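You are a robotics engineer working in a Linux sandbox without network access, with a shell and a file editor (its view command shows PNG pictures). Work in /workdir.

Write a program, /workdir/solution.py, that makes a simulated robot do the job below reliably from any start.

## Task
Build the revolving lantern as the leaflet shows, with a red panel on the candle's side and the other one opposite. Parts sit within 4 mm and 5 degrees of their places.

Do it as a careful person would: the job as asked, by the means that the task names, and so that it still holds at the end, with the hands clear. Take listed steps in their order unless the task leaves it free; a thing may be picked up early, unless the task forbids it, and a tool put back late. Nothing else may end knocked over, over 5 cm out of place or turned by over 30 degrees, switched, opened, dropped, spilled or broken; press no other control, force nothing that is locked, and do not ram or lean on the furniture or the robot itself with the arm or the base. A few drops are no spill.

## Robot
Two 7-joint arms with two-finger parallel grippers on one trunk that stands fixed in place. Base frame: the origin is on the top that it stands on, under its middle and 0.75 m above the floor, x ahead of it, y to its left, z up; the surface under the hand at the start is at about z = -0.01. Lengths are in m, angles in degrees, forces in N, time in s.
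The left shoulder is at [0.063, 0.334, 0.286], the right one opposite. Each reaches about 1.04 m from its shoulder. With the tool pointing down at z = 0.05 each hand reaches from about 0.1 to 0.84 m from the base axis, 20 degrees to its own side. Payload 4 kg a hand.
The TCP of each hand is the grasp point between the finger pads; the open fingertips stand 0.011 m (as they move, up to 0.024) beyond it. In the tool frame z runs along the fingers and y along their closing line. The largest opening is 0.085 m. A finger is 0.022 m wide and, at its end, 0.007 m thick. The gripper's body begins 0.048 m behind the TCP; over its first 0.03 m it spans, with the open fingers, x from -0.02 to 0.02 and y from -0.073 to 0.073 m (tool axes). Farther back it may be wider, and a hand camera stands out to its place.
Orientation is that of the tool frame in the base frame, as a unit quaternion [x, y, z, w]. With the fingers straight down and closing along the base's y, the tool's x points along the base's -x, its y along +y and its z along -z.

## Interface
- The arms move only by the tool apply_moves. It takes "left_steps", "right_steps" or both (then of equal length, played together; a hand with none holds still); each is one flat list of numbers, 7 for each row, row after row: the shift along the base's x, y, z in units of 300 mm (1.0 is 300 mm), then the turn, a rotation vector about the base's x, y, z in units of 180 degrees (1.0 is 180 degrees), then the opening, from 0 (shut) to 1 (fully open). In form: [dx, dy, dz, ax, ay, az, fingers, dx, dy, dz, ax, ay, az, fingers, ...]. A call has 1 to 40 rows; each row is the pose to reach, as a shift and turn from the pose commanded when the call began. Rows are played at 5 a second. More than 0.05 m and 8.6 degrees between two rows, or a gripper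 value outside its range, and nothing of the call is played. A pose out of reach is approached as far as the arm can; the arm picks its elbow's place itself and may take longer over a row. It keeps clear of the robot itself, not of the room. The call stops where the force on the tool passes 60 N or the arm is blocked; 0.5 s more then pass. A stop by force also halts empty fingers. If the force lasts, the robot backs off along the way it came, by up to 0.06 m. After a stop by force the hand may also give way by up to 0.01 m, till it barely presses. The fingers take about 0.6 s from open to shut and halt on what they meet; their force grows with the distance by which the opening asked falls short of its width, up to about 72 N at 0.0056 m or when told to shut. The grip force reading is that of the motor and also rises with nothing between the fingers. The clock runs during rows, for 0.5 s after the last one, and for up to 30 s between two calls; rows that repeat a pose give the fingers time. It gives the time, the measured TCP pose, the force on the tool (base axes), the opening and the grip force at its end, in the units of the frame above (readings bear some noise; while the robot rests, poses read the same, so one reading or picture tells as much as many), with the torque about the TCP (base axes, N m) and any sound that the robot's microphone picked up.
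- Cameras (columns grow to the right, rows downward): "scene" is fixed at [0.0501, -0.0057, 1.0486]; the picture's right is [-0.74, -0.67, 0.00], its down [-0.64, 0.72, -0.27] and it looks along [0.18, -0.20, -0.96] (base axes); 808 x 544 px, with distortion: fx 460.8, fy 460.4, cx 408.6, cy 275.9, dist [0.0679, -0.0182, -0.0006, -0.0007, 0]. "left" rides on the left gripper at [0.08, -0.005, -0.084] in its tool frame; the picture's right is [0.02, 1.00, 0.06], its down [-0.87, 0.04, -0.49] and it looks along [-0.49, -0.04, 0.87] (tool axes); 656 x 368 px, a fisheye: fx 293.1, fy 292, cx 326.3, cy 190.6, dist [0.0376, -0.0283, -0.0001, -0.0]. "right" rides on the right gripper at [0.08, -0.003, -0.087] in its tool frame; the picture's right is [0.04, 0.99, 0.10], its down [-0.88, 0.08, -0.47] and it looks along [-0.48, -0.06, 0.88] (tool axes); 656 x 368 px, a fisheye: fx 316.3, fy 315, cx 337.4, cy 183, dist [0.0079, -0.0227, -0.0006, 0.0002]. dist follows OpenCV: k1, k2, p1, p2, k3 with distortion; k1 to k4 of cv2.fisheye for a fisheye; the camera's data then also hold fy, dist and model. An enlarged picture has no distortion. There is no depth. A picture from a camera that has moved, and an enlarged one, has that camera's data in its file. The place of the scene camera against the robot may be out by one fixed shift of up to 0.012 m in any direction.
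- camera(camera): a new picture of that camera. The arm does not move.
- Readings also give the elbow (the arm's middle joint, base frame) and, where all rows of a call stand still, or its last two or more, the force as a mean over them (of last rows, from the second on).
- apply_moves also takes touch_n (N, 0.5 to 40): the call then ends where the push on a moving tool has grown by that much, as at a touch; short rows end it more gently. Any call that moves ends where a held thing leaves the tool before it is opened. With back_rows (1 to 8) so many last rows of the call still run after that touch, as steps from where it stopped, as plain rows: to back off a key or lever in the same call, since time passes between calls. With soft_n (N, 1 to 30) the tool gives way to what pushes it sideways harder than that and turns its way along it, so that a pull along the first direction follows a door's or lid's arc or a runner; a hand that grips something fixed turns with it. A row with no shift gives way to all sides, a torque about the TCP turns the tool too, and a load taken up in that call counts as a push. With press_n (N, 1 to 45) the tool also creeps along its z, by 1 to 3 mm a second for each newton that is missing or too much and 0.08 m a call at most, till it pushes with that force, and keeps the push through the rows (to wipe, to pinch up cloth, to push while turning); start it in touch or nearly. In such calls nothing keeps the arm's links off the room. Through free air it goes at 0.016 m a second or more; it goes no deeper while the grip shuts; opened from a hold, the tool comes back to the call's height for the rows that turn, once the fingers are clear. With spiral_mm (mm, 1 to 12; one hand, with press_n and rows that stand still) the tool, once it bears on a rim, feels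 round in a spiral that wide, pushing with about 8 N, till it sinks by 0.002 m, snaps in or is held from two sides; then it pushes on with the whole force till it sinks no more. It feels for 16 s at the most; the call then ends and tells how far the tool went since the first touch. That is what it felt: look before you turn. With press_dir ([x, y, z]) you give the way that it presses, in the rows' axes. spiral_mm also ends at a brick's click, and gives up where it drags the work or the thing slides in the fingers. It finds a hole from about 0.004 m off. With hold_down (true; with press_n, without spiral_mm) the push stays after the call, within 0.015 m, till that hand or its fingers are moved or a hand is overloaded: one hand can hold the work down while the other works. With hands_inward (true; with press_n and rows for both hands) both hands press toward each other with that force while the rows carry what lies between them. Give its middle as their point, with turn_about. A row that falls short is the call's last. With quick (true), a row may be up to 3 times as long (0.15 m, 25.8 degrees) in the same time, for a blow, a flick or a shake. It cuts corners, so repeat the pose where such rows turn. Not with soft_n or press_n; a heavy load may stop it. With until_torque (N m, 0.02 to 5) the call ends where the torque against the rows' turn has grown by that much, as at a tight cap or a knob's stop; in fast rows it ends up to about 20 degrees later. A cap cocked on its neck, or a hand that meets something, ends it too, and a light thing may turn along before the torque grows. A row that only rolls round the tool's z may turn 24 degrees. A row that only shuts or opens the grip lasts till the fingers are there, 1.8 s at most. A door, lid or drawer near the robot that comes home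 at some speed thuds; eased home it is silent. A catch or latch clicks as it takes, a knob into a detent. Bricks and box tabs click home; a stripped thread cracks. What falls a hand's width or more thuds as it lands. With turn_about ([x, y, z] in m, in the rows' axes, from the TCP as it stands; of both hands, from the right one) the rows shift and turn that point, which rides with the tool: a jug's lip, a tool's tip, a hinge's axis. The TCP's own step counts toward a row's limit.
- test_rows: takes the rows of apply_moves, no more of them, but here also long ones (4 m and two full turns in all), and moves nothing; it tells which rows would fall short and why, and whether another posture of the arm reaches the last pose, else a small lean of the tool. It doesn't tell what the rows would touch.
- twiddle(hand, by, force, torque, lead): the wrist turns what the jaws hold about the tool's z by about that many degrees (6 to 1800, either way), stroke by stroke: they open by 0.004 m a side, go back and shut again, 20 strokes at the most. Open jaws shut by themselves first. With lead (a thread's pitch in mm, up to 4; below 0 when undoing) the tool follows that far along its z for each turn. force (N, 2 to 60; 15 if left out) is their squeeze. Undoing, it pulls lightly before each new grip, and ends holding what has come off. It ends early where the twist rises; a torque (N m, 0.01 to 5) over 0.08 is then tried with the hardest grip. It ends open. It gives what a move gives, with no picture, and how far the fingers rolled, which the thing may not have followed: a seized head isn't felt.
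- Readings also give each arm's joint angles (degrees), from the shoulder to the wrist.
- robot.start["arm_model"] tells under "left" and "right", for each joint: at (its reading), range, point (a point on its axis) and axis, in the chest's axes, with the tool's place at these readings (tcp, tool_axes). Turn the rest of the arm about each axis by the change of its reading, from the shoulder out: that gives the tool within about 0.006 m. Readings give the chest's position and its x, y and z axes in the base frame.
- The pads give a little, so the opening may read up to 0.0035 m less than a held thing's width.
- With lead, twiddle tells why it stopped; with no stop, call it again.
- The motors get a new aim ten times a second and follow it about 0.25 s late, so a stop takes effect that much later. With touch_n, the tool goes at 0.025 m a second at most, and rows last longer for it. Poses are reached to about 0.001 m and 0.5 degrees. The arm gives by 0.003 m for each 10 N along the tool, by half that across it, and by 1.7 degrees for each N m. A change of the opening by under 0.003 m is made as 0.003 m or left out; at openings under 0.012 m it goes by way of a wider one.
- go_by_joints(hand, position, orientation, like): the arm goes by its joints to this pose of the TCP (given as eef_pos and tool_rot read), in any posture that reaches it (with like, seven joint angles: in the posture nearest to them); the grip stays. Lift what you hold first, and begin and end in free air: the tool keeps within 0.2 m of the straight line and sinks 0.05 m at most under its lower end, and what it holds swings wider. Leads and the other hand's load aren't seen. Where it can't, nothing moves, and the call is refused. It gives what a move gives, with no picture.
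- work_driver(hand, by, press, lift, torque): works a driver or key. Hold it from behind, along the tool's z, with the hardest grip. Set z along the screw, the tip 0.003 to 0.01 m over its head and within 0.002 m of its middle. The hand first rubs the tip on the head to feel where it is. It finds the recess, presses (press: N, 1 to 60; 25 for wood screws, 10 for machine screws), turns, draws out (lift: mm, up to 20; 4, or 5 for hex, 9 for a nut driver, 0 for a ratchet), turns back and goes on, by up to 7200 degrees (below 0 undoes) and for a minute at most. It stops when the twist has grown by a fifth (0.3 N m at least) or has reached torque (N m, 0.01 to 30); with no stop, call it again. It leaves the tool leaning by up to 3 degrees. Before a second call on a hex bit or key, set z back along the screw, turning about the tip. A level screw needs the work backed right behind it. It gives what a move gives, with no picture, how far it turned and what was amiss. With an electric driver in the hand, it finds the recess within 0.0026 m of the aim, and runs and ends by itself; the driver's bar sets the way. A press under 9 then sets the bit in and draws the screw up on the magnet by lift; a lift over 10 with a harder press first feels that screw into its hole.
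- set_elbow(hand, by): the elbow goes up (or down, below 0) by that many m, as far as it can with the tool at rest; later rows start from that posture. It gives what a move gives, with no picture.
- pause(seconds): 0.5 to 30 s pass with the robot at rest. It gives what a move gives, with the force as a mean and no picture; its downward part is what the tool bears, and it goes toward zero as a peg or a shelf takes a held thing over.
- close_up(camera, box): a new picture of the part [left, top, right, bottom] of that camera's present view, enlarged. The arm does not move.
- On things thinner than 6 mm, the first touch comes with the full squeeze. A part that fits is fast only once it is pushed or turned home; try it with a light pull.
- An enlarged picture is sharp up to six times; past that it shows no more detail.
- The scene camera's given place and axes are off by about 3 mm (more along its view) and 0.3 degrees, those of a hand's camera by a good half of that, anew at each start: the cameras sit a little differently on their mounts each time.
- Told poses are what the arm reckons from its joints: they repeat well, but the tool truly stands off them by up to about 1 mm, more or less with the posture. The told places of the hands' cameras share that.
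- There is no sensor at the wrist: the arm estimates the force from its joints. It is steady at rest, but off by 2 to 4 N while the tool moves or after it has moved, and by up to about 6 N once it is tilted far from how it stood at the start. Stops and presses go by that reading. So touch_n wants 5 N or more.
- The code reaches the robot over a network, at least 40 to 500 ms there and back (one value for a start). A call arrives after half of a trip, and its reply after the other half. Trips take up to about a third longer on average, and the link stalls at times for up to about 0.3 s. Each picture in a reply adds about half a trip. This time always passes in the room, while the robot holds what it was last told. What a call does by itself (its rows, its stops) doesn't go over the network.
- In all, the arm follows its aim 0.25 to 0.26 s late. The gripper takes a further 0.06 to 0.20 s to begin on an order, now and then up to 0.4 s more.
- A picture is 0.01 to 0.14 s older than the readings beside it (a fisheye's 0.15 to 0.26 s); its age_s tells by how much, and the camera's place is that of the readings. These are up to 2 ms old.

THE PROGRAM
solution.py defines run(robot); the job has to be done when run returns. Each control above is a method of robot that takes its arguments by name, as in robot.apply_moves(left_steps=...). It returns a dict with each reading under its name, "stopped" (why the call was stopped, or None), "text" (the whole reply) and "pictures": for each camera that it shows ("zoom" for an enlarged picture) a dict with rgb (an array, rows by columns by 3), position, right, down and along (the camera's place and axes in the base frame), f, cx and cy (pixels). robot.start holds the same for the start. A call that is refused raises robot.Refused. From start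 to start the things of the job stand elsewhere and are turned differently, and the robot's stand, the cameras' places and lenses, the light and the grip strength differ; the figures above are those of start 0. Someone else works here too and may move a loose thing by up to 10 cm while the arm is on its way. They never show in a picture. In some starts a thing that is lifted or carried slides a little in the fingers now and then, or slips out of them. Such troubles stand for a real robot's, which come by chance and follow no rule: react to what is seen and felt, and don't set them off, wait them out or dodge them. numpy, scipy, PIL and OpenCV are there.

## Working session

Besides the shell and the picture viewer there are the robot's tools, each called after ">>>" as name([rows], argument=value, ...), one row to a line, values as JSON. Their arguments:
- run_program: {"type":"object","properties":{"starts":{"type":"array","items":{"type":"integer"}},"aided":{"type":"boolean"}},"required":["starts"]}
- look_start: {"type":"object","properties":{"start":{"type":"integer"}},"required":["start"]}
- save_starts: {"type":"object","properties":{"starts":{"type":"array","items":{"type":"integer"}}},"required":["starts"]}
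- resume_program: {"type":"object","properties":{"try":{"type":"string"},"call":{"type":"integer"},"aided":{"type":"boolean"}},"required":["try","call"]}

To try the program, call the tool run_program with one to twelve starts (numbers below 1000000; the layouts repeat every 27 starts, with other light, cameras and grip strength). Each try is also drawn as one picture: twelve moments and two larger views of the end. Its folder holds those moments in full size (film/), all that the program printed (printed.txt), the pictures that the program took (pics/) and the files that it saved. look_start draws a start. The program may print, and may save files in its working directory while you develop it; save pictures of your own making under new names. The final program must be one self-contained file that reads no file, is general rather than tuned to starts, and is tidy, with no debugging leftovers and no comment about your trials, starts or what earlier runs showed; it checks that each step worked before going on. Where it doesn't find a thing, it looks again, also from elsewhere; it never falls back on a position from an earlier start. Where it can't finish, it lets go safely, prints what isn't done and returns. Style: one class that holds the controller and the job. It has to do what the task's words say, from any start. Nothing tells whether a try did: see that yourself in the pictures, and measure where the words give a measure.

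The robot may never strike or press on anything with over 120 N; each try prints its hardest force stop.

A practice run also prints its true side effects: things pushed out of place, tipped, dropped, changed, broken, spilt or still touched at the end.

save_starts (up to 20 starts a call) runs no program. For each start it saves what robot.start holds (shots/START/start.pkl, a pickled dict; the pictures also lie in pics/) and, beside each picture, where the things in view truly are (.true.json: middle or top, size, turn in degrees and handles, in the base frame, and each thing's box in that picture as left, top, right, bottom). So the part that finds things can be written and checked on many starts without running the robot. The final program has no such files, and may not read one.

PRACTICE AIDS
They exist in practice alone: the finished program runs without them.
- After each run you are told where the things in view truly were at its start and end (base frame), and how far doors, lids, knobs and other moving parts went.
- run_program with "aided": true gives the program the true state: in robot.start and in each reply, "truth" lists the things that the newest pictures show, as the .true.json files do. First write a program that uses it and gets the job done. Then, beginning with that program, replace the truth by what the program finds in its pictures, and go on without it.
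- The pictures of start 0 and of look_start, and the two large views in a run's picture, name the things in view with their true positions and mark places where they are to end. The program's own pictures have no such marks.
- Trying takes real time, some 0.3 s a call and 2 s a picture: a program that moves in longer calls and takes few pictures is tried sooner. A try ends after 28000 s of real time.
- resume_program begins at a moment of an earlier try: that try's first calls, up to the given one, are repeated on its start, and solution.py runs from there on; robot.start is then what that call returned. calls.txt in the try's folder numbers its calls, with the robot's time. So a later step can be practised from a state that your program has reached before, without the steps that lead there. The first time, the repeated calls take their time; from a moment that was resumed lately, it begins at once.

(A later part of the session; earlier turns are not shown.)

>>> run_program(starts=[0,6,7,8,10,11,12,13,28,36], aided=true)

```text
start 0: the program ran to its end; ended at 753 s after 385 calls; force stops 0; side effects: none; picture: runs/017_start0/film.png
truly, at the start (base frame, m): lantern base middle [0.136, -0.167, 0.011], turned -94.0 degrees; lantern post middle [0.21, 0.192, 0.075], turned 179.0 degrees; lantern post middle [0.21, 0.138, 0.075], turned 178.0 degrees; lantern post middle [0.21, 0.085, 0.075], turned 90.0 degrees; lantern post middle [0.211, 0.032, 0.075], turned 0.0 degrees; spindle middle [0.211, -0.021, 0.046], turned 99.0 degrees; short candle middle [0.095, 0.013, 0.007], turned 166.0 degrees; fish drum middle [0.307, -0.17, 0.019], turned -19.0 degrees; red panel middle [0.277, -0.367, 0.052], turned 78.0 degrees; yellow panel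 middle [0.361, -0.386, 0.052], turned 78.0 degrees; yellow panel middle [0.236, -0.359, 0.052], turned -102.0 degrees; red panel middle [0.319, -0.377, 0.052], turned -102.0 degrees; lantern crown middle [0.279, -0.604, 0.012], turned -14.0 degrees; leaflet middle [0.58, -0.175, 0.12], turned -87.0 degrees; stack of craft paper middle [0.526, -0.623, -0.004], turned -71.0 degrees; panel rack middle [0.299, -0.372, 0.003], turned -102.0 degrees
truly, at the end (base frame, m): lantern base middle [0.135, -0.166, 0.011], turned -94.0 degrees; lantern post middle [0.071, -0.221, 0.075], turned -4.0 degrees; lantern post middle [0.191, -0.23, 0.075], turned -4.0 degrees; lantern post middle [0.08, -0.102, 0.075], turned 86.0 degrees; lantern post middle [0.199, -0.111, 0.075], turned -94.0 degrees; spindle middle [0.136, -0.166, 0.046], turned 3.0 degrees; fish drum middle [0.135, -0.166, 0.083], turned 36.0 degrees; red panel middle [0.076, -0.162, 0.078], turned 86.0 degrees; yellow panel middle [0.14, -0.107, 0.078], turned -4.0 degrees; yellow panel middle [0.13, -0.225, 0.078], turned 176.0 degrees; red panel middle [0.196, -0.17, 0.078], turned -94.0 degrees; lantern crown middle [0.136, -0.167, 0.159], turned -94.0 degrees; panel rack middle [0.297, -0.372, 0.003], turned -103.0 degrees; stack of craft paper middle [0.526, -0.623, -0.004], turned -71.0 degrees
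real 829 cpu 108

start 6: the program ran to its end; ended at 980 s after 457 calls; force stops 0; side effects: feast panel is still touched; picture: runs/017_start6/film.png
truly, at the start (base frame, m): lantern base middle [0.333, -0.122, 0.018], turned 104.0 degrees; lantern post middle [0.174, 0.231, 0.081], turned -75.0 degrees; lantern post middle [0.191, 0.181, 0.081], turned -68.0 degrees; lantern post middle [0.243, 0.031, 0.082], turned -161.0 degrees; lantern post middle [0.226, 0.081, 0.081], turned 21.0 degrees; spindle middle [0.209, 0.131, 0.052], turned 112.0 degrees; short candle middle [0.414, 0.029, 0.014], turned -44.0 degrees; fish drum middle [0.132, -0.172, 0.026], turned 45.0 degrees; red panel middle [0.189, -0.322, 0.059], turned -92.0 degrees; yellow panel middle [0.147, -0.321, 0.059], turned -92.0 degrees; yellow panel middle [0.274, -0.325, 0.059], turned 88.0 degrees; red panel middle [0.232, -0.324, 0.059], turned 88.0 degrees; lantern crown middle [0.378, -0.538, 0.019], turned -17.0 degrees; leaflet middle [0.578, -0.193, 0.139], turned -82.0 degrees; post rack middle [0.209, 0.131, 0.012], turned -71.0 degrees; panel rack middle [0.211, -0.323, 0.01], turned -92.0 degrees
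truly, at the end (base frame, m): lantern base middle [0.372, -0.11, 0.018], turned 94.0 degrees; lantern post middle [0.317, -0.172, 0.081], turned 94.0 degrees; lantern post middle [0.309, -0.054, 0.081], turned -86.0 degrees; lantern post middle [0.427, -0.047, 0.081], turned -176.0 degrees; lantern post middle [0.435, -0.165, 0.081], turned -86.0 degrees; spindle middle [0.372, -0.11, 0.052], turned 7.0 degrees; short candle middle [0.394, -0.109, 0.044], turned -56.0 degrees; fish drum middle [0.372, -0.11, 0.089], turned 48.0 degrees; red panel middle [0.431, -0.107, 0.084], turned -86.0 degrees; yellow panel middle [0.401, 0.596, 0.414], turned -90.0 degrees; yellow panel middle [0.377, -0.168, 0.084], turned -176.0 degrees; red panel middle [0.313, -0.113, 0.084], turned 93.0 degrees; lantern crown middle [0.378, -0.538, 0.019], turned -17.0 degrees
the two hands find no room at the post rack; trying again
ANDS else self.take(name, self.where("base") @ seat), name, "base", seat)
    ~~~~~~~~~~~^^^^^^^^^^^^^^^^^^^^^^^^^^^^^^^^^^^^^^^^^^^^^^^^^^^^^^^^^^^^^^^^^^^^^^^^^^^^^^^^^^^^^^^^^^^^^^^
  File "solution.py", line 1278, in f
    try: r=g(self,*a,**k)
           ~^^^^^^^^^^^^^
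  File "solution.py", line 1157, in insert
    self.approach(hand, holder, goal, handling.entry * self.size + 0.012)
    ~~~~~~~~~~~~~^^^^^^^^^^^^^^^^^^^^^^^^^^^^^^^^^^^^^^^^^^^^^^^^^^^^^^^^
  File "solution.py", line 1041, in approach
    self.search(name)
    ~~~~~~~~~~~^^^^^^
  File "solution.py", line 889, in search
    raise LookupError(f"the {name} is nowhere to be seen")
LookupError: the base is nowhere to be seen

real 1149 cpu 121

start 7: the program ran to its end; ended at 243 s after 129 calls; force stops 0; side effects: none; picture: runs/017_start7/film.png
truly, at the start (base frame, m): lantern base middle [0.279, -0.274, 0.016], turned -88.0 degrees; lantern post middle [0.204, 0.06, 0.072], turned 63.0 degrees; lantern post middle [0.183, 0.018, 0.072], turned 63.0 degrees; lantern post middle [0.161, -0.023, 0.072], turned -114.0 degrees; lantern post middle [0.119, -0.107, 0.072], turned 153.0 degrees; spindle middle [0.14, -0.065, 0.047], turned 127.0 degrees; short candle middle [0.429, -0.099, 0.013], turned -44.0 degrees; fish drum middle [0.326, -0.058, 0.023], turned -101.0 degrees; red panel middle [0.182, -0.437, 0.052], turned -101.0 degrees; yellow panel middle [0.29, -0.458, 0.052], turned 79.0 degrees; yellow panel middle [0.256, -0.451, 0.052], turned -101.0 degrees; red panel middle [0.219, -0.444, 0.052], turned 79.0 degrees; lantern crown middle [0.302, -0.663, 0.017], turned 169.0 degrees; mosquito coil box middle [0.677, 0.138, 0.056], turned -95.0 degrees; leaflet middle [0.604, -0.274, 0.122], turned -80.0 degrees; panel rack middle [0.236, -0.448, 0.009], turned -101.0 degrees
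truly, at the end (base frame, m): lantern base middle [0.28, -0.273, 0.016], turned -88.0 degrees; lantern post middle [0.204, 0.06, 0.072], turned 63.0 degrees; lantern post middle [0.183, 0.018, 0.072], turned 63.0 degrees; lantern post middle [0.161, -0.023, 0.072], turned -114.0 degrees; lantern post middle [0.119, -0.107, 0.072], turned 153.0 degrees; spindle middle [0.14, -0.065, 0.047], turned 127.0 degrees; short candle middle [0.26, -0.274, 0.039], turned 153.0 degrees; fish drum middle [0.326, -0.058, 0.023], turned -101.0 degrees; red panel middle [0.182, -0.437, 0.052], turned -101.0 degrees; yellow panel middle [0.29, -0.458, 0.052], turned 79.0 degrees; yellow panel middle [0.256, -0.451, 0.052], turned -101.0 degrees; red panel middle [0.219, -0.444, 0.052], turned 79.0 degrees; lantern crown middle [0.302, -0.663, 0.017], turned 169.0 degrees; post rack middle [0.161, -0.023, 0.011], turned -117.0 degrees; panel rack middle [0.236, -0.448, 0.009], turned -101.0 degrees
the spindle does not stand in the post rack; trying again
the spindle does not stand in the post rack; trying again
the spindle does not stand in the post rack; trying again
the spindle does not stand in the post rack; trying again
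the spindle does not stand in the post rack; trying again
         ~^^^^^^^^^^^^^
  File "solution.py", line 1126, in take
    self.grasp(hand, name, grip)
    ~~~~~~~~~~^^^^^^^^^^^^^^^^^^
  File "solution.py", line 1278, in f
    try: r=g(self,*a,**k)
           ~^^^^^^^^^^^^^
  File "solution.py", line 1056, in grasp
    pose = self.fit_seated(view, name) if thing.holder else self.where(name)
           ~~~~~~~~~~~~~~~^^^^^^^^^^^^
  File "solution.py", line 1009, in fit_seated
    self.lose(name, f"the {name} does not stand in the {thing.holder}")
    ~~~~~~~~~^^^^^^^^^^^^^^^^^^^^^^^^^^^^^^^^^^^^^^^^^^^^^^^^^^^^^^^^^^
  File "solution.py", line 607, in lose
    raise RuntimeError(trouble)
RuntimeError: the spindle does not stand in the post rack

real 289 cpu 49

start 8: the program ran to its end; ended at 763 s after 380 calls; force stops 0; side effects: none; picture: runs/017_start8/film.png
truly, at the start (base frame, m): lantern base middle [0.245, -0.245, 0.014], turned -95.0 degrees; lantern post middle [0.229, 0.118, 0.079], turned 90.0 degrees; lantern post middle [0.23, 0.065, 0.079], turned 91.0 degrees; lantern post middle [0.231, 0.011, 0.079], turned 2.0 degrees; lantern post middle [0.231, -0.043, 0.079], turned -179.0 degrees; spindle middle [0.232, -0.096, 0.049], turned -108.0 degrees; short candle middle [0.134, 0.134, 0.011], turned 13.0 degrees; fish drum middle [0.415, -0.042, 0.022], turned -164.0 degrees; red panel middle [0.205, -0.41, 0.056], turned 80.0 degrees; yellow panel middle [0.333, -0.432, 0.056], turned 80.0 degrees; yellow panel middle [0.289, -0.425, 0.056], turned 80.0 degrees; red panel middle [0.248, -0.418, 0.056], turned 80.0 degrees; lantern crown middle [0.029, -0.559, 0.015], turned -72.0 degrees; leaflet middle [0.518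, -0.356, 0.12], turned -82.0 degrees; post rack middle [0.231, 0.011, 0.009], turned -89.0 degrees; stack of craft paper middle [0.498, -0.711, -0.001], turned -116.0 degrees
truly, at the end (base frame, m): lantern base middle [0.246, -0.245, 0.014], turned -95.0 degrees; lantern post middle [0.18, -0.299, 0.079], turned 175.0 degrees; lantern post middle [0.191, -0.18, 0.079], turned 85.0 degrees; lantern post middle [0.3, -0.31, 0.079], turned 175.0 degrees; lantern post middle [0.311, -0.19, 0.079], turned 85.0 degrees; spindle middle [0.246, -0.245, 0.049], turned -58.0 degrees; short candle middle [0.224, -0.243, 0.041], turned 112.0 degrees; fish drum middle [0.246, -0.246, 0.087], turned 56.0 degrees; red panel middle [0.186, -0.239, 0.081], turned -95.0 degrees; yellow panel middle [0.252, -0.184, 0.081], turned 175.0 degrees; yellow panel middle [0.241, -0.304, 0.081], turned 175.0 degrees; red panel middle [0.306, -0.249, 0.081], turned -95.0 degrees; lantern crown middle [0.246, -0.244, 0.163], turned 85.0 degrees; panel rack middle [0.269, -0.421, 0.006], turned -100.0 degrees; stack of craft paper middle [0.498, -0.711, -0.001], turned -116.0 degrees
real 852 cpu 106

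start 10: the program ran to its end; ended at 308 s after 134 calls; force stops 0; side effects: none; picture: runs/017_start10/film.png
truly, at the start (base frame, m): lantern base middle [0.261, -0.212, 0.02], turned -92.0 degrees; lantern post middle [0.111, -0.134, 0.083], turned -95.0 degrees; lantern post middle [0.13, 0.076, 0.083], turned 178.0 degrees; lantern post middle [0.121, -0.029, 0.083], turned 177.0 degrees; lantern post middle [0.116, -0.081, 0.083], turned 85.0 degrees; spindle middle [0.125, 0.023, 0.054], turned 128.0 degrees; short candle middle [0.429, 0.0, 0.016], turned 2.0 degrees; fish drum middle [0.347, 0.165, 0.028], turned -33.0 degrees; red panel middle [0.28, -0.425, 0.061], turned 73.0 degrees; yellow panel middle [0.323, -0.438, 0.061], turned 73.0 degrees; yellow panel middle [0.2, -0.401, 0.061], turned 73.0 degrees; red panel middle [0.242, -0.414, 0.061], turned 73.0 degrees; lantern crown middle [0.239, -0.669, 0.021], turned -151.0 degrees; stack of craft paper middle [0.495, -0.683, 0.006], turned -136.0 degrees; mosquito coil box middle [0.705, 0.065, 0.057], turned -88.0 degrees; leaflet middle [0.548, -0.276, 0.124], turned -92.0 degrees
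truly, at the end (base frame, m): lantern base middle [0.261, -0.212, 0.02], turned -92.0 degrees; lantern post middle [0.111, -0.134, 0.083], turned -95.0 degrees; lantern post middle [0.13, 0.076, 0.083], turned 178.0 degrees; lantern post middle [0.121, -0.029, 0.083], turned 177.0 degrees; lantern post middle [0.116, -0.081, 0.083], turned 85.0 degrees; spindle middle [0.125, 0.023, 0.054], turned 128.0 degrees; short candle middle [0.239, -0.211, 0.046], turned -45.0 degrees; fish drum middle [0.347, 0.165, 0.028], turned -33.0 degrees; red panel middle [0.28, -0.425, 0.061], turned 73.0 degrees; yellow panel middle [0.323, -0.438, 0.061], turned 73.0 degrees; yellow panel middle [0.2, -0.401, 0.061], turned 73.0 degrees; red panel middle [0.242, -0.414, 0.061], turned 73.0 degrees; lantern crown middle [0.239, -0.669, 0.021], turned -151.0 degrees; post rack middle [0.121, -0.029, 0.014], turned -95.0 degrees
the spindle does not stand in the post rack; trying again
the spindle does not stand in the post rack; trying again
the spindle does not stand in the post rack; trying again
the spindle does not stand in the post rack; trying again
the spindle does not stand in the post rack; trying again
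         ~^^^^^^^^^^^^^
  File "solution.py", line 1126, in take
    self.grasp(hand, name, grip)
    ~~~~~~~~~~^^^^^^^^^^^^^^^^^^
  File "solution.py", line 1278, in f
    try: r=g(self,*a,**k)
           ~^^^^^^^^^^^^^
  File "solution.py", line 1056, in grasp
    pose = self.fit_seated(view, name) if thing.holder else self.where(name)
           ~~~~~~~~~~~~~~~^^^^^^^^^^^^
  File "solution.py", line 1009, in fit_seated
    self.lose(name, f"the {name} does not stand in the {thing.holder}")
    ~~~~~~~~~^^^^^^^^^^^^^^^^^^^^^^^^^^^^^^^^^^^^^^^^^^^^^^^^^^^^^^^^^^
  File "solution.py", line 607, in lose
    raise RuntimeError(trouble)
RuntimeError: the spindle does not stand in the post rack

real 320 cpu 53

start 11: the program ran to its end; ended at 929 s after 442 calls; force stops 0; side effects: none; picture: runs/017_start11/film.png
truly, at the start (base frame, m): lantern base middle [0.191, -0.171, 0.016], turned 115.0 degrees; lantern post middle [0.145, 0.215, 0.078], turned -13.0 degrees; lantern post middle [0.134, 0.165, 0.078], turned 76.0 degrees; lantern post middle [0.1, 0.015, 0.078], turned 77.0 degrees; lantern post middle [0.112, 0.065, 0.078], turned -107.0 degrees; spindle middle [0.123, 0.115, 0.05], turned 135.0 degrees; short candle middle [0.256, 0.007, 0.013], turned -133.0 degrees; fish drum middle [0.3, 0.189, 0.024], turned 24.0 degrees; red panel middle [0.324, -0.367, 0.056], turned -88.0 degrees; yellow panel middle [0.282, -0.369, 0.056], turned -88.0 degrees; yellow panel middle [0.366, -0.366, 0.056], turned 92.0 degrees; red panel middle [0.405, -0.365, 0.056], turned 92.0 degrees; lantern crown middle [0.111, -0.637, 0.017], turned -144.0 degrees; leaflet middle [0.498, -0.017, 0.121], turned -89.0 degrees; panel rack middle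 [0.345, -0.367, 0.009], turned -88.0 degrees; post rack middle [0.123, 0.115, 0.011], turned -103.0 degrees
truly, at the end (base frame, m): lantern base middle [0.192, -0.172, 0.016], turned 115.0 degrees; lantern post middle [0.165, -0.248, 0.078], turned -155.0 degrees; lantern post middle [0.116, -0.144, 0.078], turned -155.0 degrees; lantern post middle [0.22, -0.095, 0.078], turned 25.0 degrees; lantern post middle [0.269, -0.199, 0.078], turned -155.0 degrees; spindle middle [0.192, -0.172, 0.05], turned -104.0 degrees; short candle middle [0.212, -0.162, 0.041], turned 162.0 degrees; fish drum middle [0.193, -0.172, 0.086], turned -145.0 degrees; red panel middle [0.245, -0.147, 0.08], turned 115.0 degrees; yellow panel middle [0.217, -0.223, 0.08], turned 25.0 degrees; yellow panel middle [0.168, -0.12, 0.08], turned -154.0 degrees; red panel middle [0.141, -0.196, 0.08], turned 115.0 degrees; lantern crown middle [0.193, -0.171, 0.158], turned 115.0 degrees; panel rack middle [0.341, -0.367, 0.009], turned -88.0 degrees
the spindle slipped out of the right hand; trying again
going straight instead: it found no way there; nothing moved
the right hand did not get where it was sent; trying again
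real 1097 cpu 119

start 12: the program ran to its end; ended at 1128 s after 434 calls; force stops 0; side effects: none; picture: runs/017_start12/film.png
truly, at the start (base frame, m): lantern base middle [0.183, -0.061, 0.01], turned -87.0 degrees; lantern post middle [0.263, 0.344, 0.066], turned 84.0 degrees; lantern post middle [0.254, 0.252, 0.066], turned 177.0 degrees; lantern post middle [0.244, 0.159, 0.066], turned -96.0 degrees; lantern post middle [0.249, 0.205, 0.066], turned 84.0 degrees; spindle middle [0.258, 0.298, 0.04], turned 139.0 degrees; short candle middle [0.015, 0.234, 0.007], turned -13.0 degrees; fish drum middle [0.365, 0.167, 0.017], turned 171.0 degrees; red panel middle [0.203, -0.235, 0.046], turned -109.0 degrees; yellow panel middle [0.168, -0.223, 0.046], turned -109.0 degrees; yellow panel middle [0.274, -0.259, 0.046], turned 71.0 degrees; red panel middle [0.239, -0.247, 0.046], turned 71.0 degrees; lantern crown middle [0.284, -0.533, 0.01], turned -104.0 degrees; leaflet middle [0.575, -0.114, 0.123], turned -78.0 degrees; stack of craft paper middle [0.542, -0.531, -0.002], turned -136.0 degrees; panel rack middle [0.221, -0.241, 0.003], turned -109.0 degrees
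truly, at the end (base frame, m): lantern base middle [0.183, -0.061, 0.01], turned -87.0 degrees; lantern post middle [0.134, -0.116, 0.066], turned 92.0 degrees; lantern post middle [0.238, -0.111, 0.066], turned 3.0 degrees; lantern post middle [0.233, -0.007, 0.066], turned -177.0 degrees; lantern post middle [0.129, -0.012, 0.066], turned -178.0 degrees; spindle middle [0.184, -0.062, 0.04], turned -108.0 degrees; fish drum middle [0.183, -0.062, 0.073], turned 8.0 degrees; red panel middle [0.132, -0.065, 0.068], turned -87.0 degrees; yellow panel middle [0.187, -0.114, 0.068], turned 3.0 degrees; yellow panel middle [0.181, -0.01, 0.068], turned 3.0 degrees; red panel middle [0.236, -0.06, 0.068], turned -87.0 degrees; lantern crown middle [0.184, -0.062, 0.139], turned 3.0 degrees
real 1308 cpu 120

start 13: the program ran to its end; ended at 453 s after 182 calls; force stops 0; side effects: none; picture: runs/017_start13/film.png
truly, at the start (base frame, m): lantern base middle [0.198, -0.021, 0.015], turned 89.0 degrees; lantern post middle [0.162, 0.296, 0.073], turned -92.0 degrees; lantern post middle [0.157, 0.151, 0.073], turned 88.0 degrees; lantern post middle [0.164, 0.344, 0.073], turned -95.0 degrees; lantern post middle [0.159, 0.199, 0.073], turned 174.0 degrees; spindle middle [0.161, 0.247, 0.046], turned 70.0 degrees; short candle middle [0.284, 0.237, 0.012], turned 62.0 degrees; fish drum middle [0.344, 0.157, 0.022], turned 118.0 degrees; red panel middle [0.209, -0.191, 0.052], turned -87.0 degrees; yellow panel middle [0.169, -0.193, 0.052], turned -87.0 degrees; yellow panel middle [0.285, -0.187, 0.052], turned 93.0 degrees; red panel middle [0.247, -0.189, 0.052], turned -87.0 degrees; lantern crown middle [0.233, -0.438, 0.016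], turned -92.0 degrees; leaflet middle [0.549, 0.008, 0.133], turned -99.0 degrees; panel rack middle [0.228, -0.19, 0.008], turned -87.0 degrees; post rack middle [0.161, 0.247, 0.01], turned -92.0 degrees
truly, at the end (base frame, m): lantern base middle [0.198, -0.02, 0.015], turned 89.0 degrees; lantern post middle [0.315, 0.053, 0.005], turned -138.0 degrees; lantern post middle [0.157, 0.151, 0.073], turned 88.0 degrees; lantern post middle [0.143, -0.074, 0.073], turned -1.0 degrees; lantern post middle [0.159, 0.199, 0.073], turned 174.0 degrees; spindle middle [0.198, -0.02, 0.046], turned -30.0 degrees; short candle middle [0.218, -0.021, 0.039], turned -164.0 degrees; fish drum middle [0.198, -0.021, 0.08], turned 98.0 degrees; red panel middle [0.209, -0.191, 0.052], turned -87.0 degrees; yellow panel middle [0.169, -0.193, 0.052], turned -87.0 degrees; yellow panel middle [0.285, -0.187, 0.052], turned 93.0 degrees; red panel middle [0.247, -0.189, 0.052], turned -87.0 degrees; lantern crown middle [0.233, -0.438, 0.016], turned -92.0 degrees; stack of craft paper middle [0.5, -0.468, 0.003], turned -114.0 degrees
the post 2 slipped out of the left hand; trying again
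no hand can carry the post 2 to its place; trying again
no hand can carry the post 2 to its place; trying again
no hand can carry the post 2 to its place; trying again
no hand can carry the post 2 to its place; trying again

    return action()
  File "solution.py", line 1204, in carry
    self.insert(holder if holder in HANDS else self.take(name, self.where("base") @ seat), name, "base", seat)
                                               ~~~~~~~~~^^^^^^^^^^^^^^^^^^^^^^^^^^^^^^^^^
  File "solution.py", line 1278, in f
    try: r=g(self,*a,**k)
           ~^^^^^^^^^^^^^
  File "solution.py", line 1124, in take
    source, plans = self.things[name], self.plan_grips(name, goal)
                                       ~~~~~~~~~~~~~~~^^^^^^^^^^^^
  File "solution.py", line 705, in plan_grips
    raise RuntimeError(f"no hand can carry the {name} to its place")
RuntimeError: no hand can carry the post 2 to its place

real 467 cpu 55

start 28: the program ran to its end; ended at 923 s after 456 calls; force stops 0; side effects: none; picture: runs/017_start28/film.png
truly, at the start (base frame, m): lantern base middle [0.205, -0.021, 0.012], turned 97.0 degrees; lantern post middle [0.229, 0.381, 0.072], turned 97.0 degrees; lantern post middle [0.241, 0.183, 0.072], turned -176.0 degrees; lantern post middle [0.235, 0.282, 0.072], turned 94.0 degrees; lantern post middle [0.238, 0.233, 0.072], turned -88.0 degrees; spindle middle [0.232, 0.332, 0.045], turned -8.0 degrees; short candle middle [0.155, 0.249, 0.009], turned -16.0 degrees; fish drum middle [0.355, 0.216, 0.02], turned 6.0 degrees; red panel middle [0.399, -0.187, 0.051], turned -86.0 degrees; yellow panel middle [0.317, -0.193, 0.051], turned 94.0 degrees; yellow panel middle [0.28, -0.196, 0.051], turned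 -86.0 degrees; red panel middle [0.359, -0.19, 0.051], turned 94.0 degrees; lantern crown middle [0.369, -0.399, 0.013], turned 112.0 degrees; leaflet middle [0.574, 0.152, 0.123], turned -86.0 degrees; panel rack middle [0.338, -0.192, 0.005], turned -86.0 degrees; stack of craft paper middle [0.631, -0.473, -0.001], turned -107.0 degrees
truly, at the end (base frame, m): lantern base middle [0.205, -0.019, 0.012], turned 97.0 degrees; lantern post middle [0.157, -0.081, 0.072], turned 98.0 degrees; lantern post middle [0.254, 0.043, 0.072], turned 97.0 degrees; lantern post middle [0.267, -0.067, 0.072], turned 7.0 degrees; lantern post middle [0.144, 0.029, 0.072], turned -173.0 degrees; spindle middle [0.206, -0.019, 0.045], turned -101.0 degrees; short candle middle [0.226, -0.016, 0.037], turned -99.0 degrees; fish drum middle [0.206, -0.019, 0.08], turned -20.0 degrees; red panel middle [0.15, -0.025, 0.075], turned 97.0 degrees; yellow panel middle [0.198, 0.036, 0.075], turned 7.0 degrees; yellow panel middle [0.213, -0.074, 0.075], turned 7.0 degrees; red panel middle [0.261, -0.011, 0.075], turned -83.0 degrees; lantern crown middle [0.206, -0.019, 0.15], turned -173.0 degrees; stack of craft paper middle [0.481, 0.512, -0.001], turned -113.0 degrees
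the fingers did not shut on the spindle as they should; trying again
the fingers did not shut on the spindle as they should; trying again
the fingers did not shut on the spindle as they should; trying again
real 1058 cpu 118

start 36: the program ran to its end; ended at 739 s after 381 calls; force stops 0; side effects: none; picture: runs/017_start36/film.png
truly, at the start (base frame, m): lantern base middle [0.192, 0.094, 0.014], turned -113.0 degrees; lantern post middle [0.247, 0.454, 0.078], turned 84.0 degrees; lantern post middle [0.241, 0.401, 0.078], turned -100.0 degrees; lantern post middle [0.235, 0.349, 0.078], turned -94.0 degrees; lantern post middle [0.229, 0.296, 0.078], turned -4.0 degrees; spindle middle [0.223, 0.244, 0.049], turned -11.0 degrees; short candle middle [0.385, 0.24, 0.011], turned 70.0 degrees; fish drum middle [0.357, 0.296, 0.022], turned 79.0 degrees; red panel middle [0.226, -0.11, 0.055], turned 81.0 degrees; yellow panel middle [0.267, -0.116, 0.055], turned 81.0 degrees; yellow panel middle [0.351, -0.13, 0.055], turned -99.0 degrees; red panel middle [0.309, -0.123, 0.055], turned -99.0 degrees; lantern crown middle [0.305, -0.42, 0.015], turned -27.0 degrees; leaflet middle [0.548, 0.13, 0.126], turned -95.0 degrees; panel rack middle [0.288, -0.12, 0.006], turned -99.0 degrees; post rack middle [0.235, 0.349, 0.009], turned -96.0 degrees
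truly, at the end (base frame, m): lantern base middle [0.191, 0.095, 0.014], turned -113.0 degrees; lantern post middle [0.223, 0.017, 0.078], turned 157.0 degrees; lantern post middle [0.114, 0.063, 0.078], turned 157.0 degrees; lantern post middle [0.269, 0.126, 0.078], turned -113.0 degrees; lantern post middle [0.16, 0.172, 0.078], turned -23.0 degrees; spindle middle [0.191, 0.095, 0.049], turned 43.0 degrees; short candle middle [0.171, 0.104, 0.04], turned -177.0 degrees; fish drum middle [0.191, 0.095, 0.086], turned -132.0 degrees; red panel middle [0.136, 0.119, 0.08], turned 67.0 degrees; yellow panel middle [0.168, 0.041, 0.08], turned 157.0 degrees; yellow panel middle [0.214, 0.15, 0.08], turned -23.0 degrees; red panel middle [0.245, 0.072, 0.08], turned -113.0 degrees; lantern crown middle [0.19, 0.095, 0.161], turned -113.0 degrees; post rack middle [0.234, 0.349, 0.009], turned -96.0 degrees; stack of craft paper middle [0.528, 0.524, 0.0], turned -68.0 degrees
real 830 cpu 112
```

```bash
cd /workdir && wc -l dev/*.py && cat dev/a_geom.py dev/b_models.py
```

```text
   78 dev/a_geom.py
  149 dev/b_models.py
   33 dev/bundle.py
  220 dev/c_vision.py
    6 dev/colview.py
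   10 dev/crop.py
  106 dev/d_arm.py
   65 dev/debug.py
  683 dev/e_job.py
   22 dev/ik0.py
   46 dev/lib.py
   17 dev/loctest.py
   38 dev/plantest.py
   31 dev/replay.py
   10 dev/show.py
   23 dev/sum.py
   64 dev/x0.py
 1601 total
"""Builds the revolving lantern: spindle and candle, drum, posts, panels, crown.

Every part has a small model of edges and solids. The hand cameras find a part by its colour,
and fitting the model's edges to an enlarged picture gives its pose, on the table or in the hand.
"""
import itertools
from types import SimpleNamespace

import cv2
import numpy as np
from scipy.spatial.transform import Rotation

MM = 0.001
DEG = np.pi / 180
HANDS = ("left", "right")
OTHER = {"left": "right", "right": "left"}
QUADRANTS = ((1, 1), (-1, 1), (-1, -1), (1, -1))


# ---------------------------------------------------------------- poses (4 x 4 matrices)

def shift(x=0.0, y=0.0, z=0.0):
    pose = np.eye(4)
    pose[:3, 3] = x, y, z
    return pose


def turn(axis, angle):
    """A turn about the axis "x", "y" or "z"."""
    i, j = {"x": (1, 2), "y": (2, 0), "z": (0, 1)}[axis]
    pose = np.eye(4)
    pose[i, i] = pose[j, j] = np.cos(angle)
    pose[j, i] = np.sin(angle)
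    pose[i, j] = -pose[j, i]
    return pose


def inverse(pose):
    back = np.eye(4)
    back[:3, :3] = pose[:3, :3].T
    back[:3, 3] = -pose[:3, 3] @ pose[:3, :3]
    return back


def apply(pose, points):
    return np.asarray(points) @ pose[:3, :3].T + pose[:3, 3]


def nudged(pose, step):
    """The pose shifted by step[:3] and turned about its own origin by step[3:], in base axes."""
    moved = pose.copy()
    moved[:3, :3] = Rotation.from_rotvec(step[3:]).as_matrix() @ pose[:3, :3]
    moved[:3, 3] += step[:3]
    return moved


def step_between(start, end):
    spin = Rotation.from_matrix(end[:3, :3] @ start[:3, :3].T).as_rotvec()
    return np.r_[end[:3, 3] - start[:3, 3], spin]


def heading(pose):
    return np.arctan2(pose[1, 0], pose[0, 0])


def lean(pose):
    """The angle between the pose's z and the z of the frame that it is given in."""
    return np.arccos(np.clip(pose[2, 2], -1, 1))


def unit(vectors):
    return vectors / np.maximum(np.linalg.norm(vectors, axis=-1, keepdims=True), 1e-12)


def ramp(value, zero, one):
    return np.clip((value - zero) / (one - zero), 0, 1)


# ---------------------------------------------------------------- models of the parts (mm)
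# An edge point is (x, y, z, its direction, radius); with a radius it stands for the outline of a
# rod round that line. A solid is (its middle, its half sizes, 1 for an upright cylinder or 0 for a box).

CORNER = 56.1       # the posts' places, from the middle of the base
CUP = 21            # the candle cup's place along the base's x
DECK = 28           # the height of the base and of the post rack


def line(start, end, pitch=3.0, radius=0.0):
    start, end = np.array(start, float), np.array(end, float)
    count = max(2, int(np.linalg.norm(end - start) / pitch))
    places = start + (end - start) * (np.arange(count)[:, None] + 0.75) / (count + 0.5)
    return np.c_[places, np.tile([*unit(end - start), radius], (count, 1))]


def rectangle(half_x, half_y, z, x=0, y=0, pitch=3.0):
    corners = [(x + i * half_x, y + j * half_y, z) for i, j in QUADRANTS]
    return np.vstack([line(corners[k - 1], corners[k], pitch) for k in range(4)])


def uprights(half_x, half_y, low, high, pitch=3.0):
    return np.vstack([line((i * half_x, j * half_y, low), (i * half_x, j * half_y, high), pitch) for i, j in QUADRANTS])


def circle(radius, z, x=0, pitch=1.5, rounding=0.0):
    angle = np.linspace(0, 2 * np.pi, int(2 * np.pi * radius / pitch), endpoint=False)
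    cos, sin, one = np.cos(angle), np.sin(angle), np.ones_like(angle)
    return np.c_[x + (radius - rounding) * cos, (radius - rounding) * sin, (z - rounding) * one,
                 sin, -cos, 0 * one, rounding * one]


def rod(radius, low, high, pitch=1.5):
    return np.vstack([line((0, 0, low), (0, 0, high), pitch, side * radius) for side in (1, -1)])


def box(half_x, half_y, low, high, x=0, y=0):
    return [x, y, (low + high) / 2, half_x, half_y, (high - low) / 2, 0]


def cylinder(radius, low, high, x=0, y=0):
    return [x, y, (low + high) / 2, radius, radius, (high - low) / 2, 1]


def scaled(model, factor):
    return {"edges": model["edges"] * (factor, factor, factor, 1, 1, 1, factor), "solids": model["solids"] * (*[factor] * 6, 1)}


def make_solids(*solids):
    return np.array(solids) * (*[MM] * 6, 1)


def make_model(edges, solids):
    return scaled({"edges": np.vstack(edges), "solids": np.array(solids)}, MM)


def joined(model, other, pose):
    """The model together with another one that stands on it, turned by whole right angles."""
    edges, solids = other["edges"].copy(), other["solids"].copy()
    edges[:, :3], edges[:, 3:6] = apply(pose, edges[:, :3]), edges[:, 3:6] @ pose[:3, :3].T
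    solids[:, :3], solids[:, 3:6] = apply(pose, solids[:, :3]), solids[:, 3:6] @ np.abs(pose[:3, :3].T)
    return {"edges": np.vstack([model["edges"], edges]), "solids": np.vstack([model["solids"], solids])}


def bounds(model):
    """The eight corners of the box round a model."""
    middles, halves = model["solids"][:, :3], model["solids"][:, 3:6]
    return np.array(list(itertools.product(*zip((middles - halves).min(0), (middles + halves).max(0)))))


MODELS = {
    "base": make_model(
        [rectangle(75, 75, DECK), rectangle(75, 75, 0, pitch=8), circle(5.5, DECK),
         circle(10.4, DECK + 10, CUP), circle(7.45, DECK + 8.7, CUP),
         *(rectangle(5.8, 5.8, DECK, i * CORNER, j * CORNER, 2.5) for i, j in QUADRANTS)],
        [box(75, 75, 0, DECK), cylinder(10.4, DECK, DECK + 8.7, CUP)]),
    "post rack": make_model([rectangle(125, 30, DECK, pitch=2), rectangle(125, 30, 0, pitch=6)], [box(125, 30, 0, DECK)]),
    "panel rack": make_model([rectangle(65, 80, 24, pitch=2), rectangle(65, 80, 0, pitch=6)], [box(65, 80, 0, 24)]),
    "candle": make_model(
        [rod(7, 1, 30.5, 1), circle(7, 0, pitch=1), circle(7, 31.6, pitch=1), rod(0.6, 32, 35, 0.5)],
        [cylinder(7, 0, 31.6), cylinder(0.6, 31.6, 35.5)]),
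    "spindle": make_model(
        [rod(8, 1, 18, 1), circle(8, 0, pitch=1), rod(2, 24, 64, 2), rod(5, -19, -1),
         circle(5, -20.4, pitch=0.8), circle(3.6, -22, pitch=0.8)],
        [cylinder(3.6, -22, 0), cylinder(5, -20.4, 22), cylinder(8, 0, 19), cylinder(2, 22, 70)]),
    "drum": make_model(
        [circle(36, 0, pitch=2), circle(36, 32, pitch=3), rod(36, 2, 30, 3), rod(7, 37, 50, 1),
         circle(7, 54, pitch=1, rounding=3)],
        [cylinder(36, 0, 32), cylinder(7, 32, 51), cylinder(4, 51, 54)]),
    "post": make_model(
        [uprights(9, 9, 0, 110, 5), uprights(9, 2.4, 0, 104, 8), uprights(2.4, 9, 0, 104, 8),
         uprights(4, 4, 111, 119, 2), uprights(5.5, 5.5, -19, 0, 2), rectangle(2, 2, 125, pitch=1.2),
         *(line((9 * i, 9 * j, z), (x * i, y * j, z), 1.1)
           for i, j in QUADRANTS for x, y in ((9, 4.4), (4.4, 9)) for z in (0, 110))],
        [box(5.5, 5.5, -22, 0), box(9, 9, 0, 110), box(4, 4, 110, 119), box(2, 2, 119, 125)]),
    "panel": make_model(
        [rectangle(51, 1.8, 108), rectangle(51, 1.8, 0), uprights(51, 1.8, 0, 108),
         *(line((x, -1.2, z), (x, 1.2, z), 0.3) for x in (-51, 51) for z in (0, 108))],
        [box(51, 1.8, 0, 108)]),
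    "crown": make_model(
        [rectangle(72, 72, 8), rectangle(72, 72, 0, pitch=6),
         *(rectangle(20, 20, 8, 26 * i, 26 * j, 4) for i, j in QUADRANTS),
         *(rectangle(5, 5, 8, i * CORNER, j * CORNER, 2.5) for i, j in QUADRANTS)],
        [*(box(72, half, 0, 8, y=at) for half, at in ((13, -59), (6, 0), (13, 59))),
         *(box(half, 72, 0, 8, x=at) for half, at in ((13, -59), (6, 0), (13, 59))), cylinder(11.7, 8, 40)]),
}

# The light side faces of the fully open finger pads, in the tool frame.
PADS = make_model([*(line((11, side * y, -24), (11, side * y, 4), 1.5) for side in (1, -1) for y in (44, 49.1)),
                   *(line((11, side * 44.8, z), (11, side * 48.3, z), 0.3) for side in (1, -1) for z in (-26.5, 7.6))],
                  [box(11, 2.5, -26.5, 7.6, y=side * 46.55) for side in (1, -1)])

# How each kind of part is handled (mm): the width that is gripped, the height on the part down to which
# the pads reach, the heights over its seat at which it first meets it and from which the seat guides it,
# and in how many turns it looks the same.
HANDLING = {kind: SimpleNamespace(width=width * MM, pad_end=pad_end * MM, entry=entry * MM, guided=guided * MM, symmetry=symmetry)
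            for kind, (width, pad_end, entry, guided, symmetry) in {
                "candle": (14, 13.5, 10, 4, 24), "spindle": (4, 46, 22, 12, 24), "drum": (14, 38.5, 37, 5, 24),
                "post": (18, 86, 22, 12, 4), "panel": (3.6, 84, 125, 14, 2), "crown": (23.5, 13, 15, 5, 4)}.items()}

TABLE, WARM, RED, GOLD, WHITE = range(5)


def stance(period, colour, inside, outside, pose=np.eye(4)):
    """A way to rest on the table: it looks the same after `period` degrees, with probes (x, y, z, colour) on and round it."""
    probes = [np.c_[edge[:, :3] * MM, np.full(len(edge), shade)] for shade, edges in ((colour, inside), (TABLE, outside))
              for edge in edges]
    return SimpleNamespace(period=period, probes=np.vstack(probes), pose=pose)


def lying(middle, height):
    return shift(-middle * MM, 0, height * MM) @ turn("y", np.pi / 2)


STANCES = {
    "base": [stance(90, RED, [rectangle(68, 68, DECK, pitch=30), rectangle(36, 36, DECK, pitch=24)],
                    [rectangle(92, 92, 14, pitch=36)])],
    "post rack": [stance(180, WARM, [rectangle(118, 23, DECK, pitch=22)],
                         [rectangle(140, 45, 14, pitch=40), *(line((x, -30, DECK), (x, 30, DECK), 10) for x in (-142, 142))])],
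    "panel rack": [stance(180, WARM, [rectangle(59, 73, 24, pitch=22)], [rectangle(80, 95, 12, pitch=28)])],
    "crown": [stance(90, RED, [rectangle(59, 59, 8, pitch=20)],
                     [rectangle(84, 84, 4, pitch=40), *(rectangle(8, 8, 4, 28 * i, 28 * j, 16) for i, j in QUADRANTS)])],
    "drum": [stance(0, GOLD, [circle(28, 33, pitch=10), circle(16, 33, pitch=10)], [circle(54, 16, pitch=18)])],
    "candle": [stance(0, WHITE, [circle(3.5, 32, pitch=2.7)], [circle(15, 26, pitch=9), circle(26, 16, pitch=14)]),
               stance(360, WHITE, [rectangle(11, 2, 14)], [rectangle(26, 16, 7, pitch=8)], lying(16, 7))],
    "spindle": [stance(360, WARM, [rectangle(8, 4, 14, pitch=4), line((-30, 0, 12), (-12, 0, 12))],
                       [rectangle(46, 17, 8, 4, pitch=9), rectangle(14, 8, 8, 34, pitch=9)], lying(11, 8))],
    "post": [stance(360, WARM, [rectangle(50, 5, 18, pitch=8)], [rectangle(84, 21, 9, pitch=14)], lying(52, 9))],
}
```

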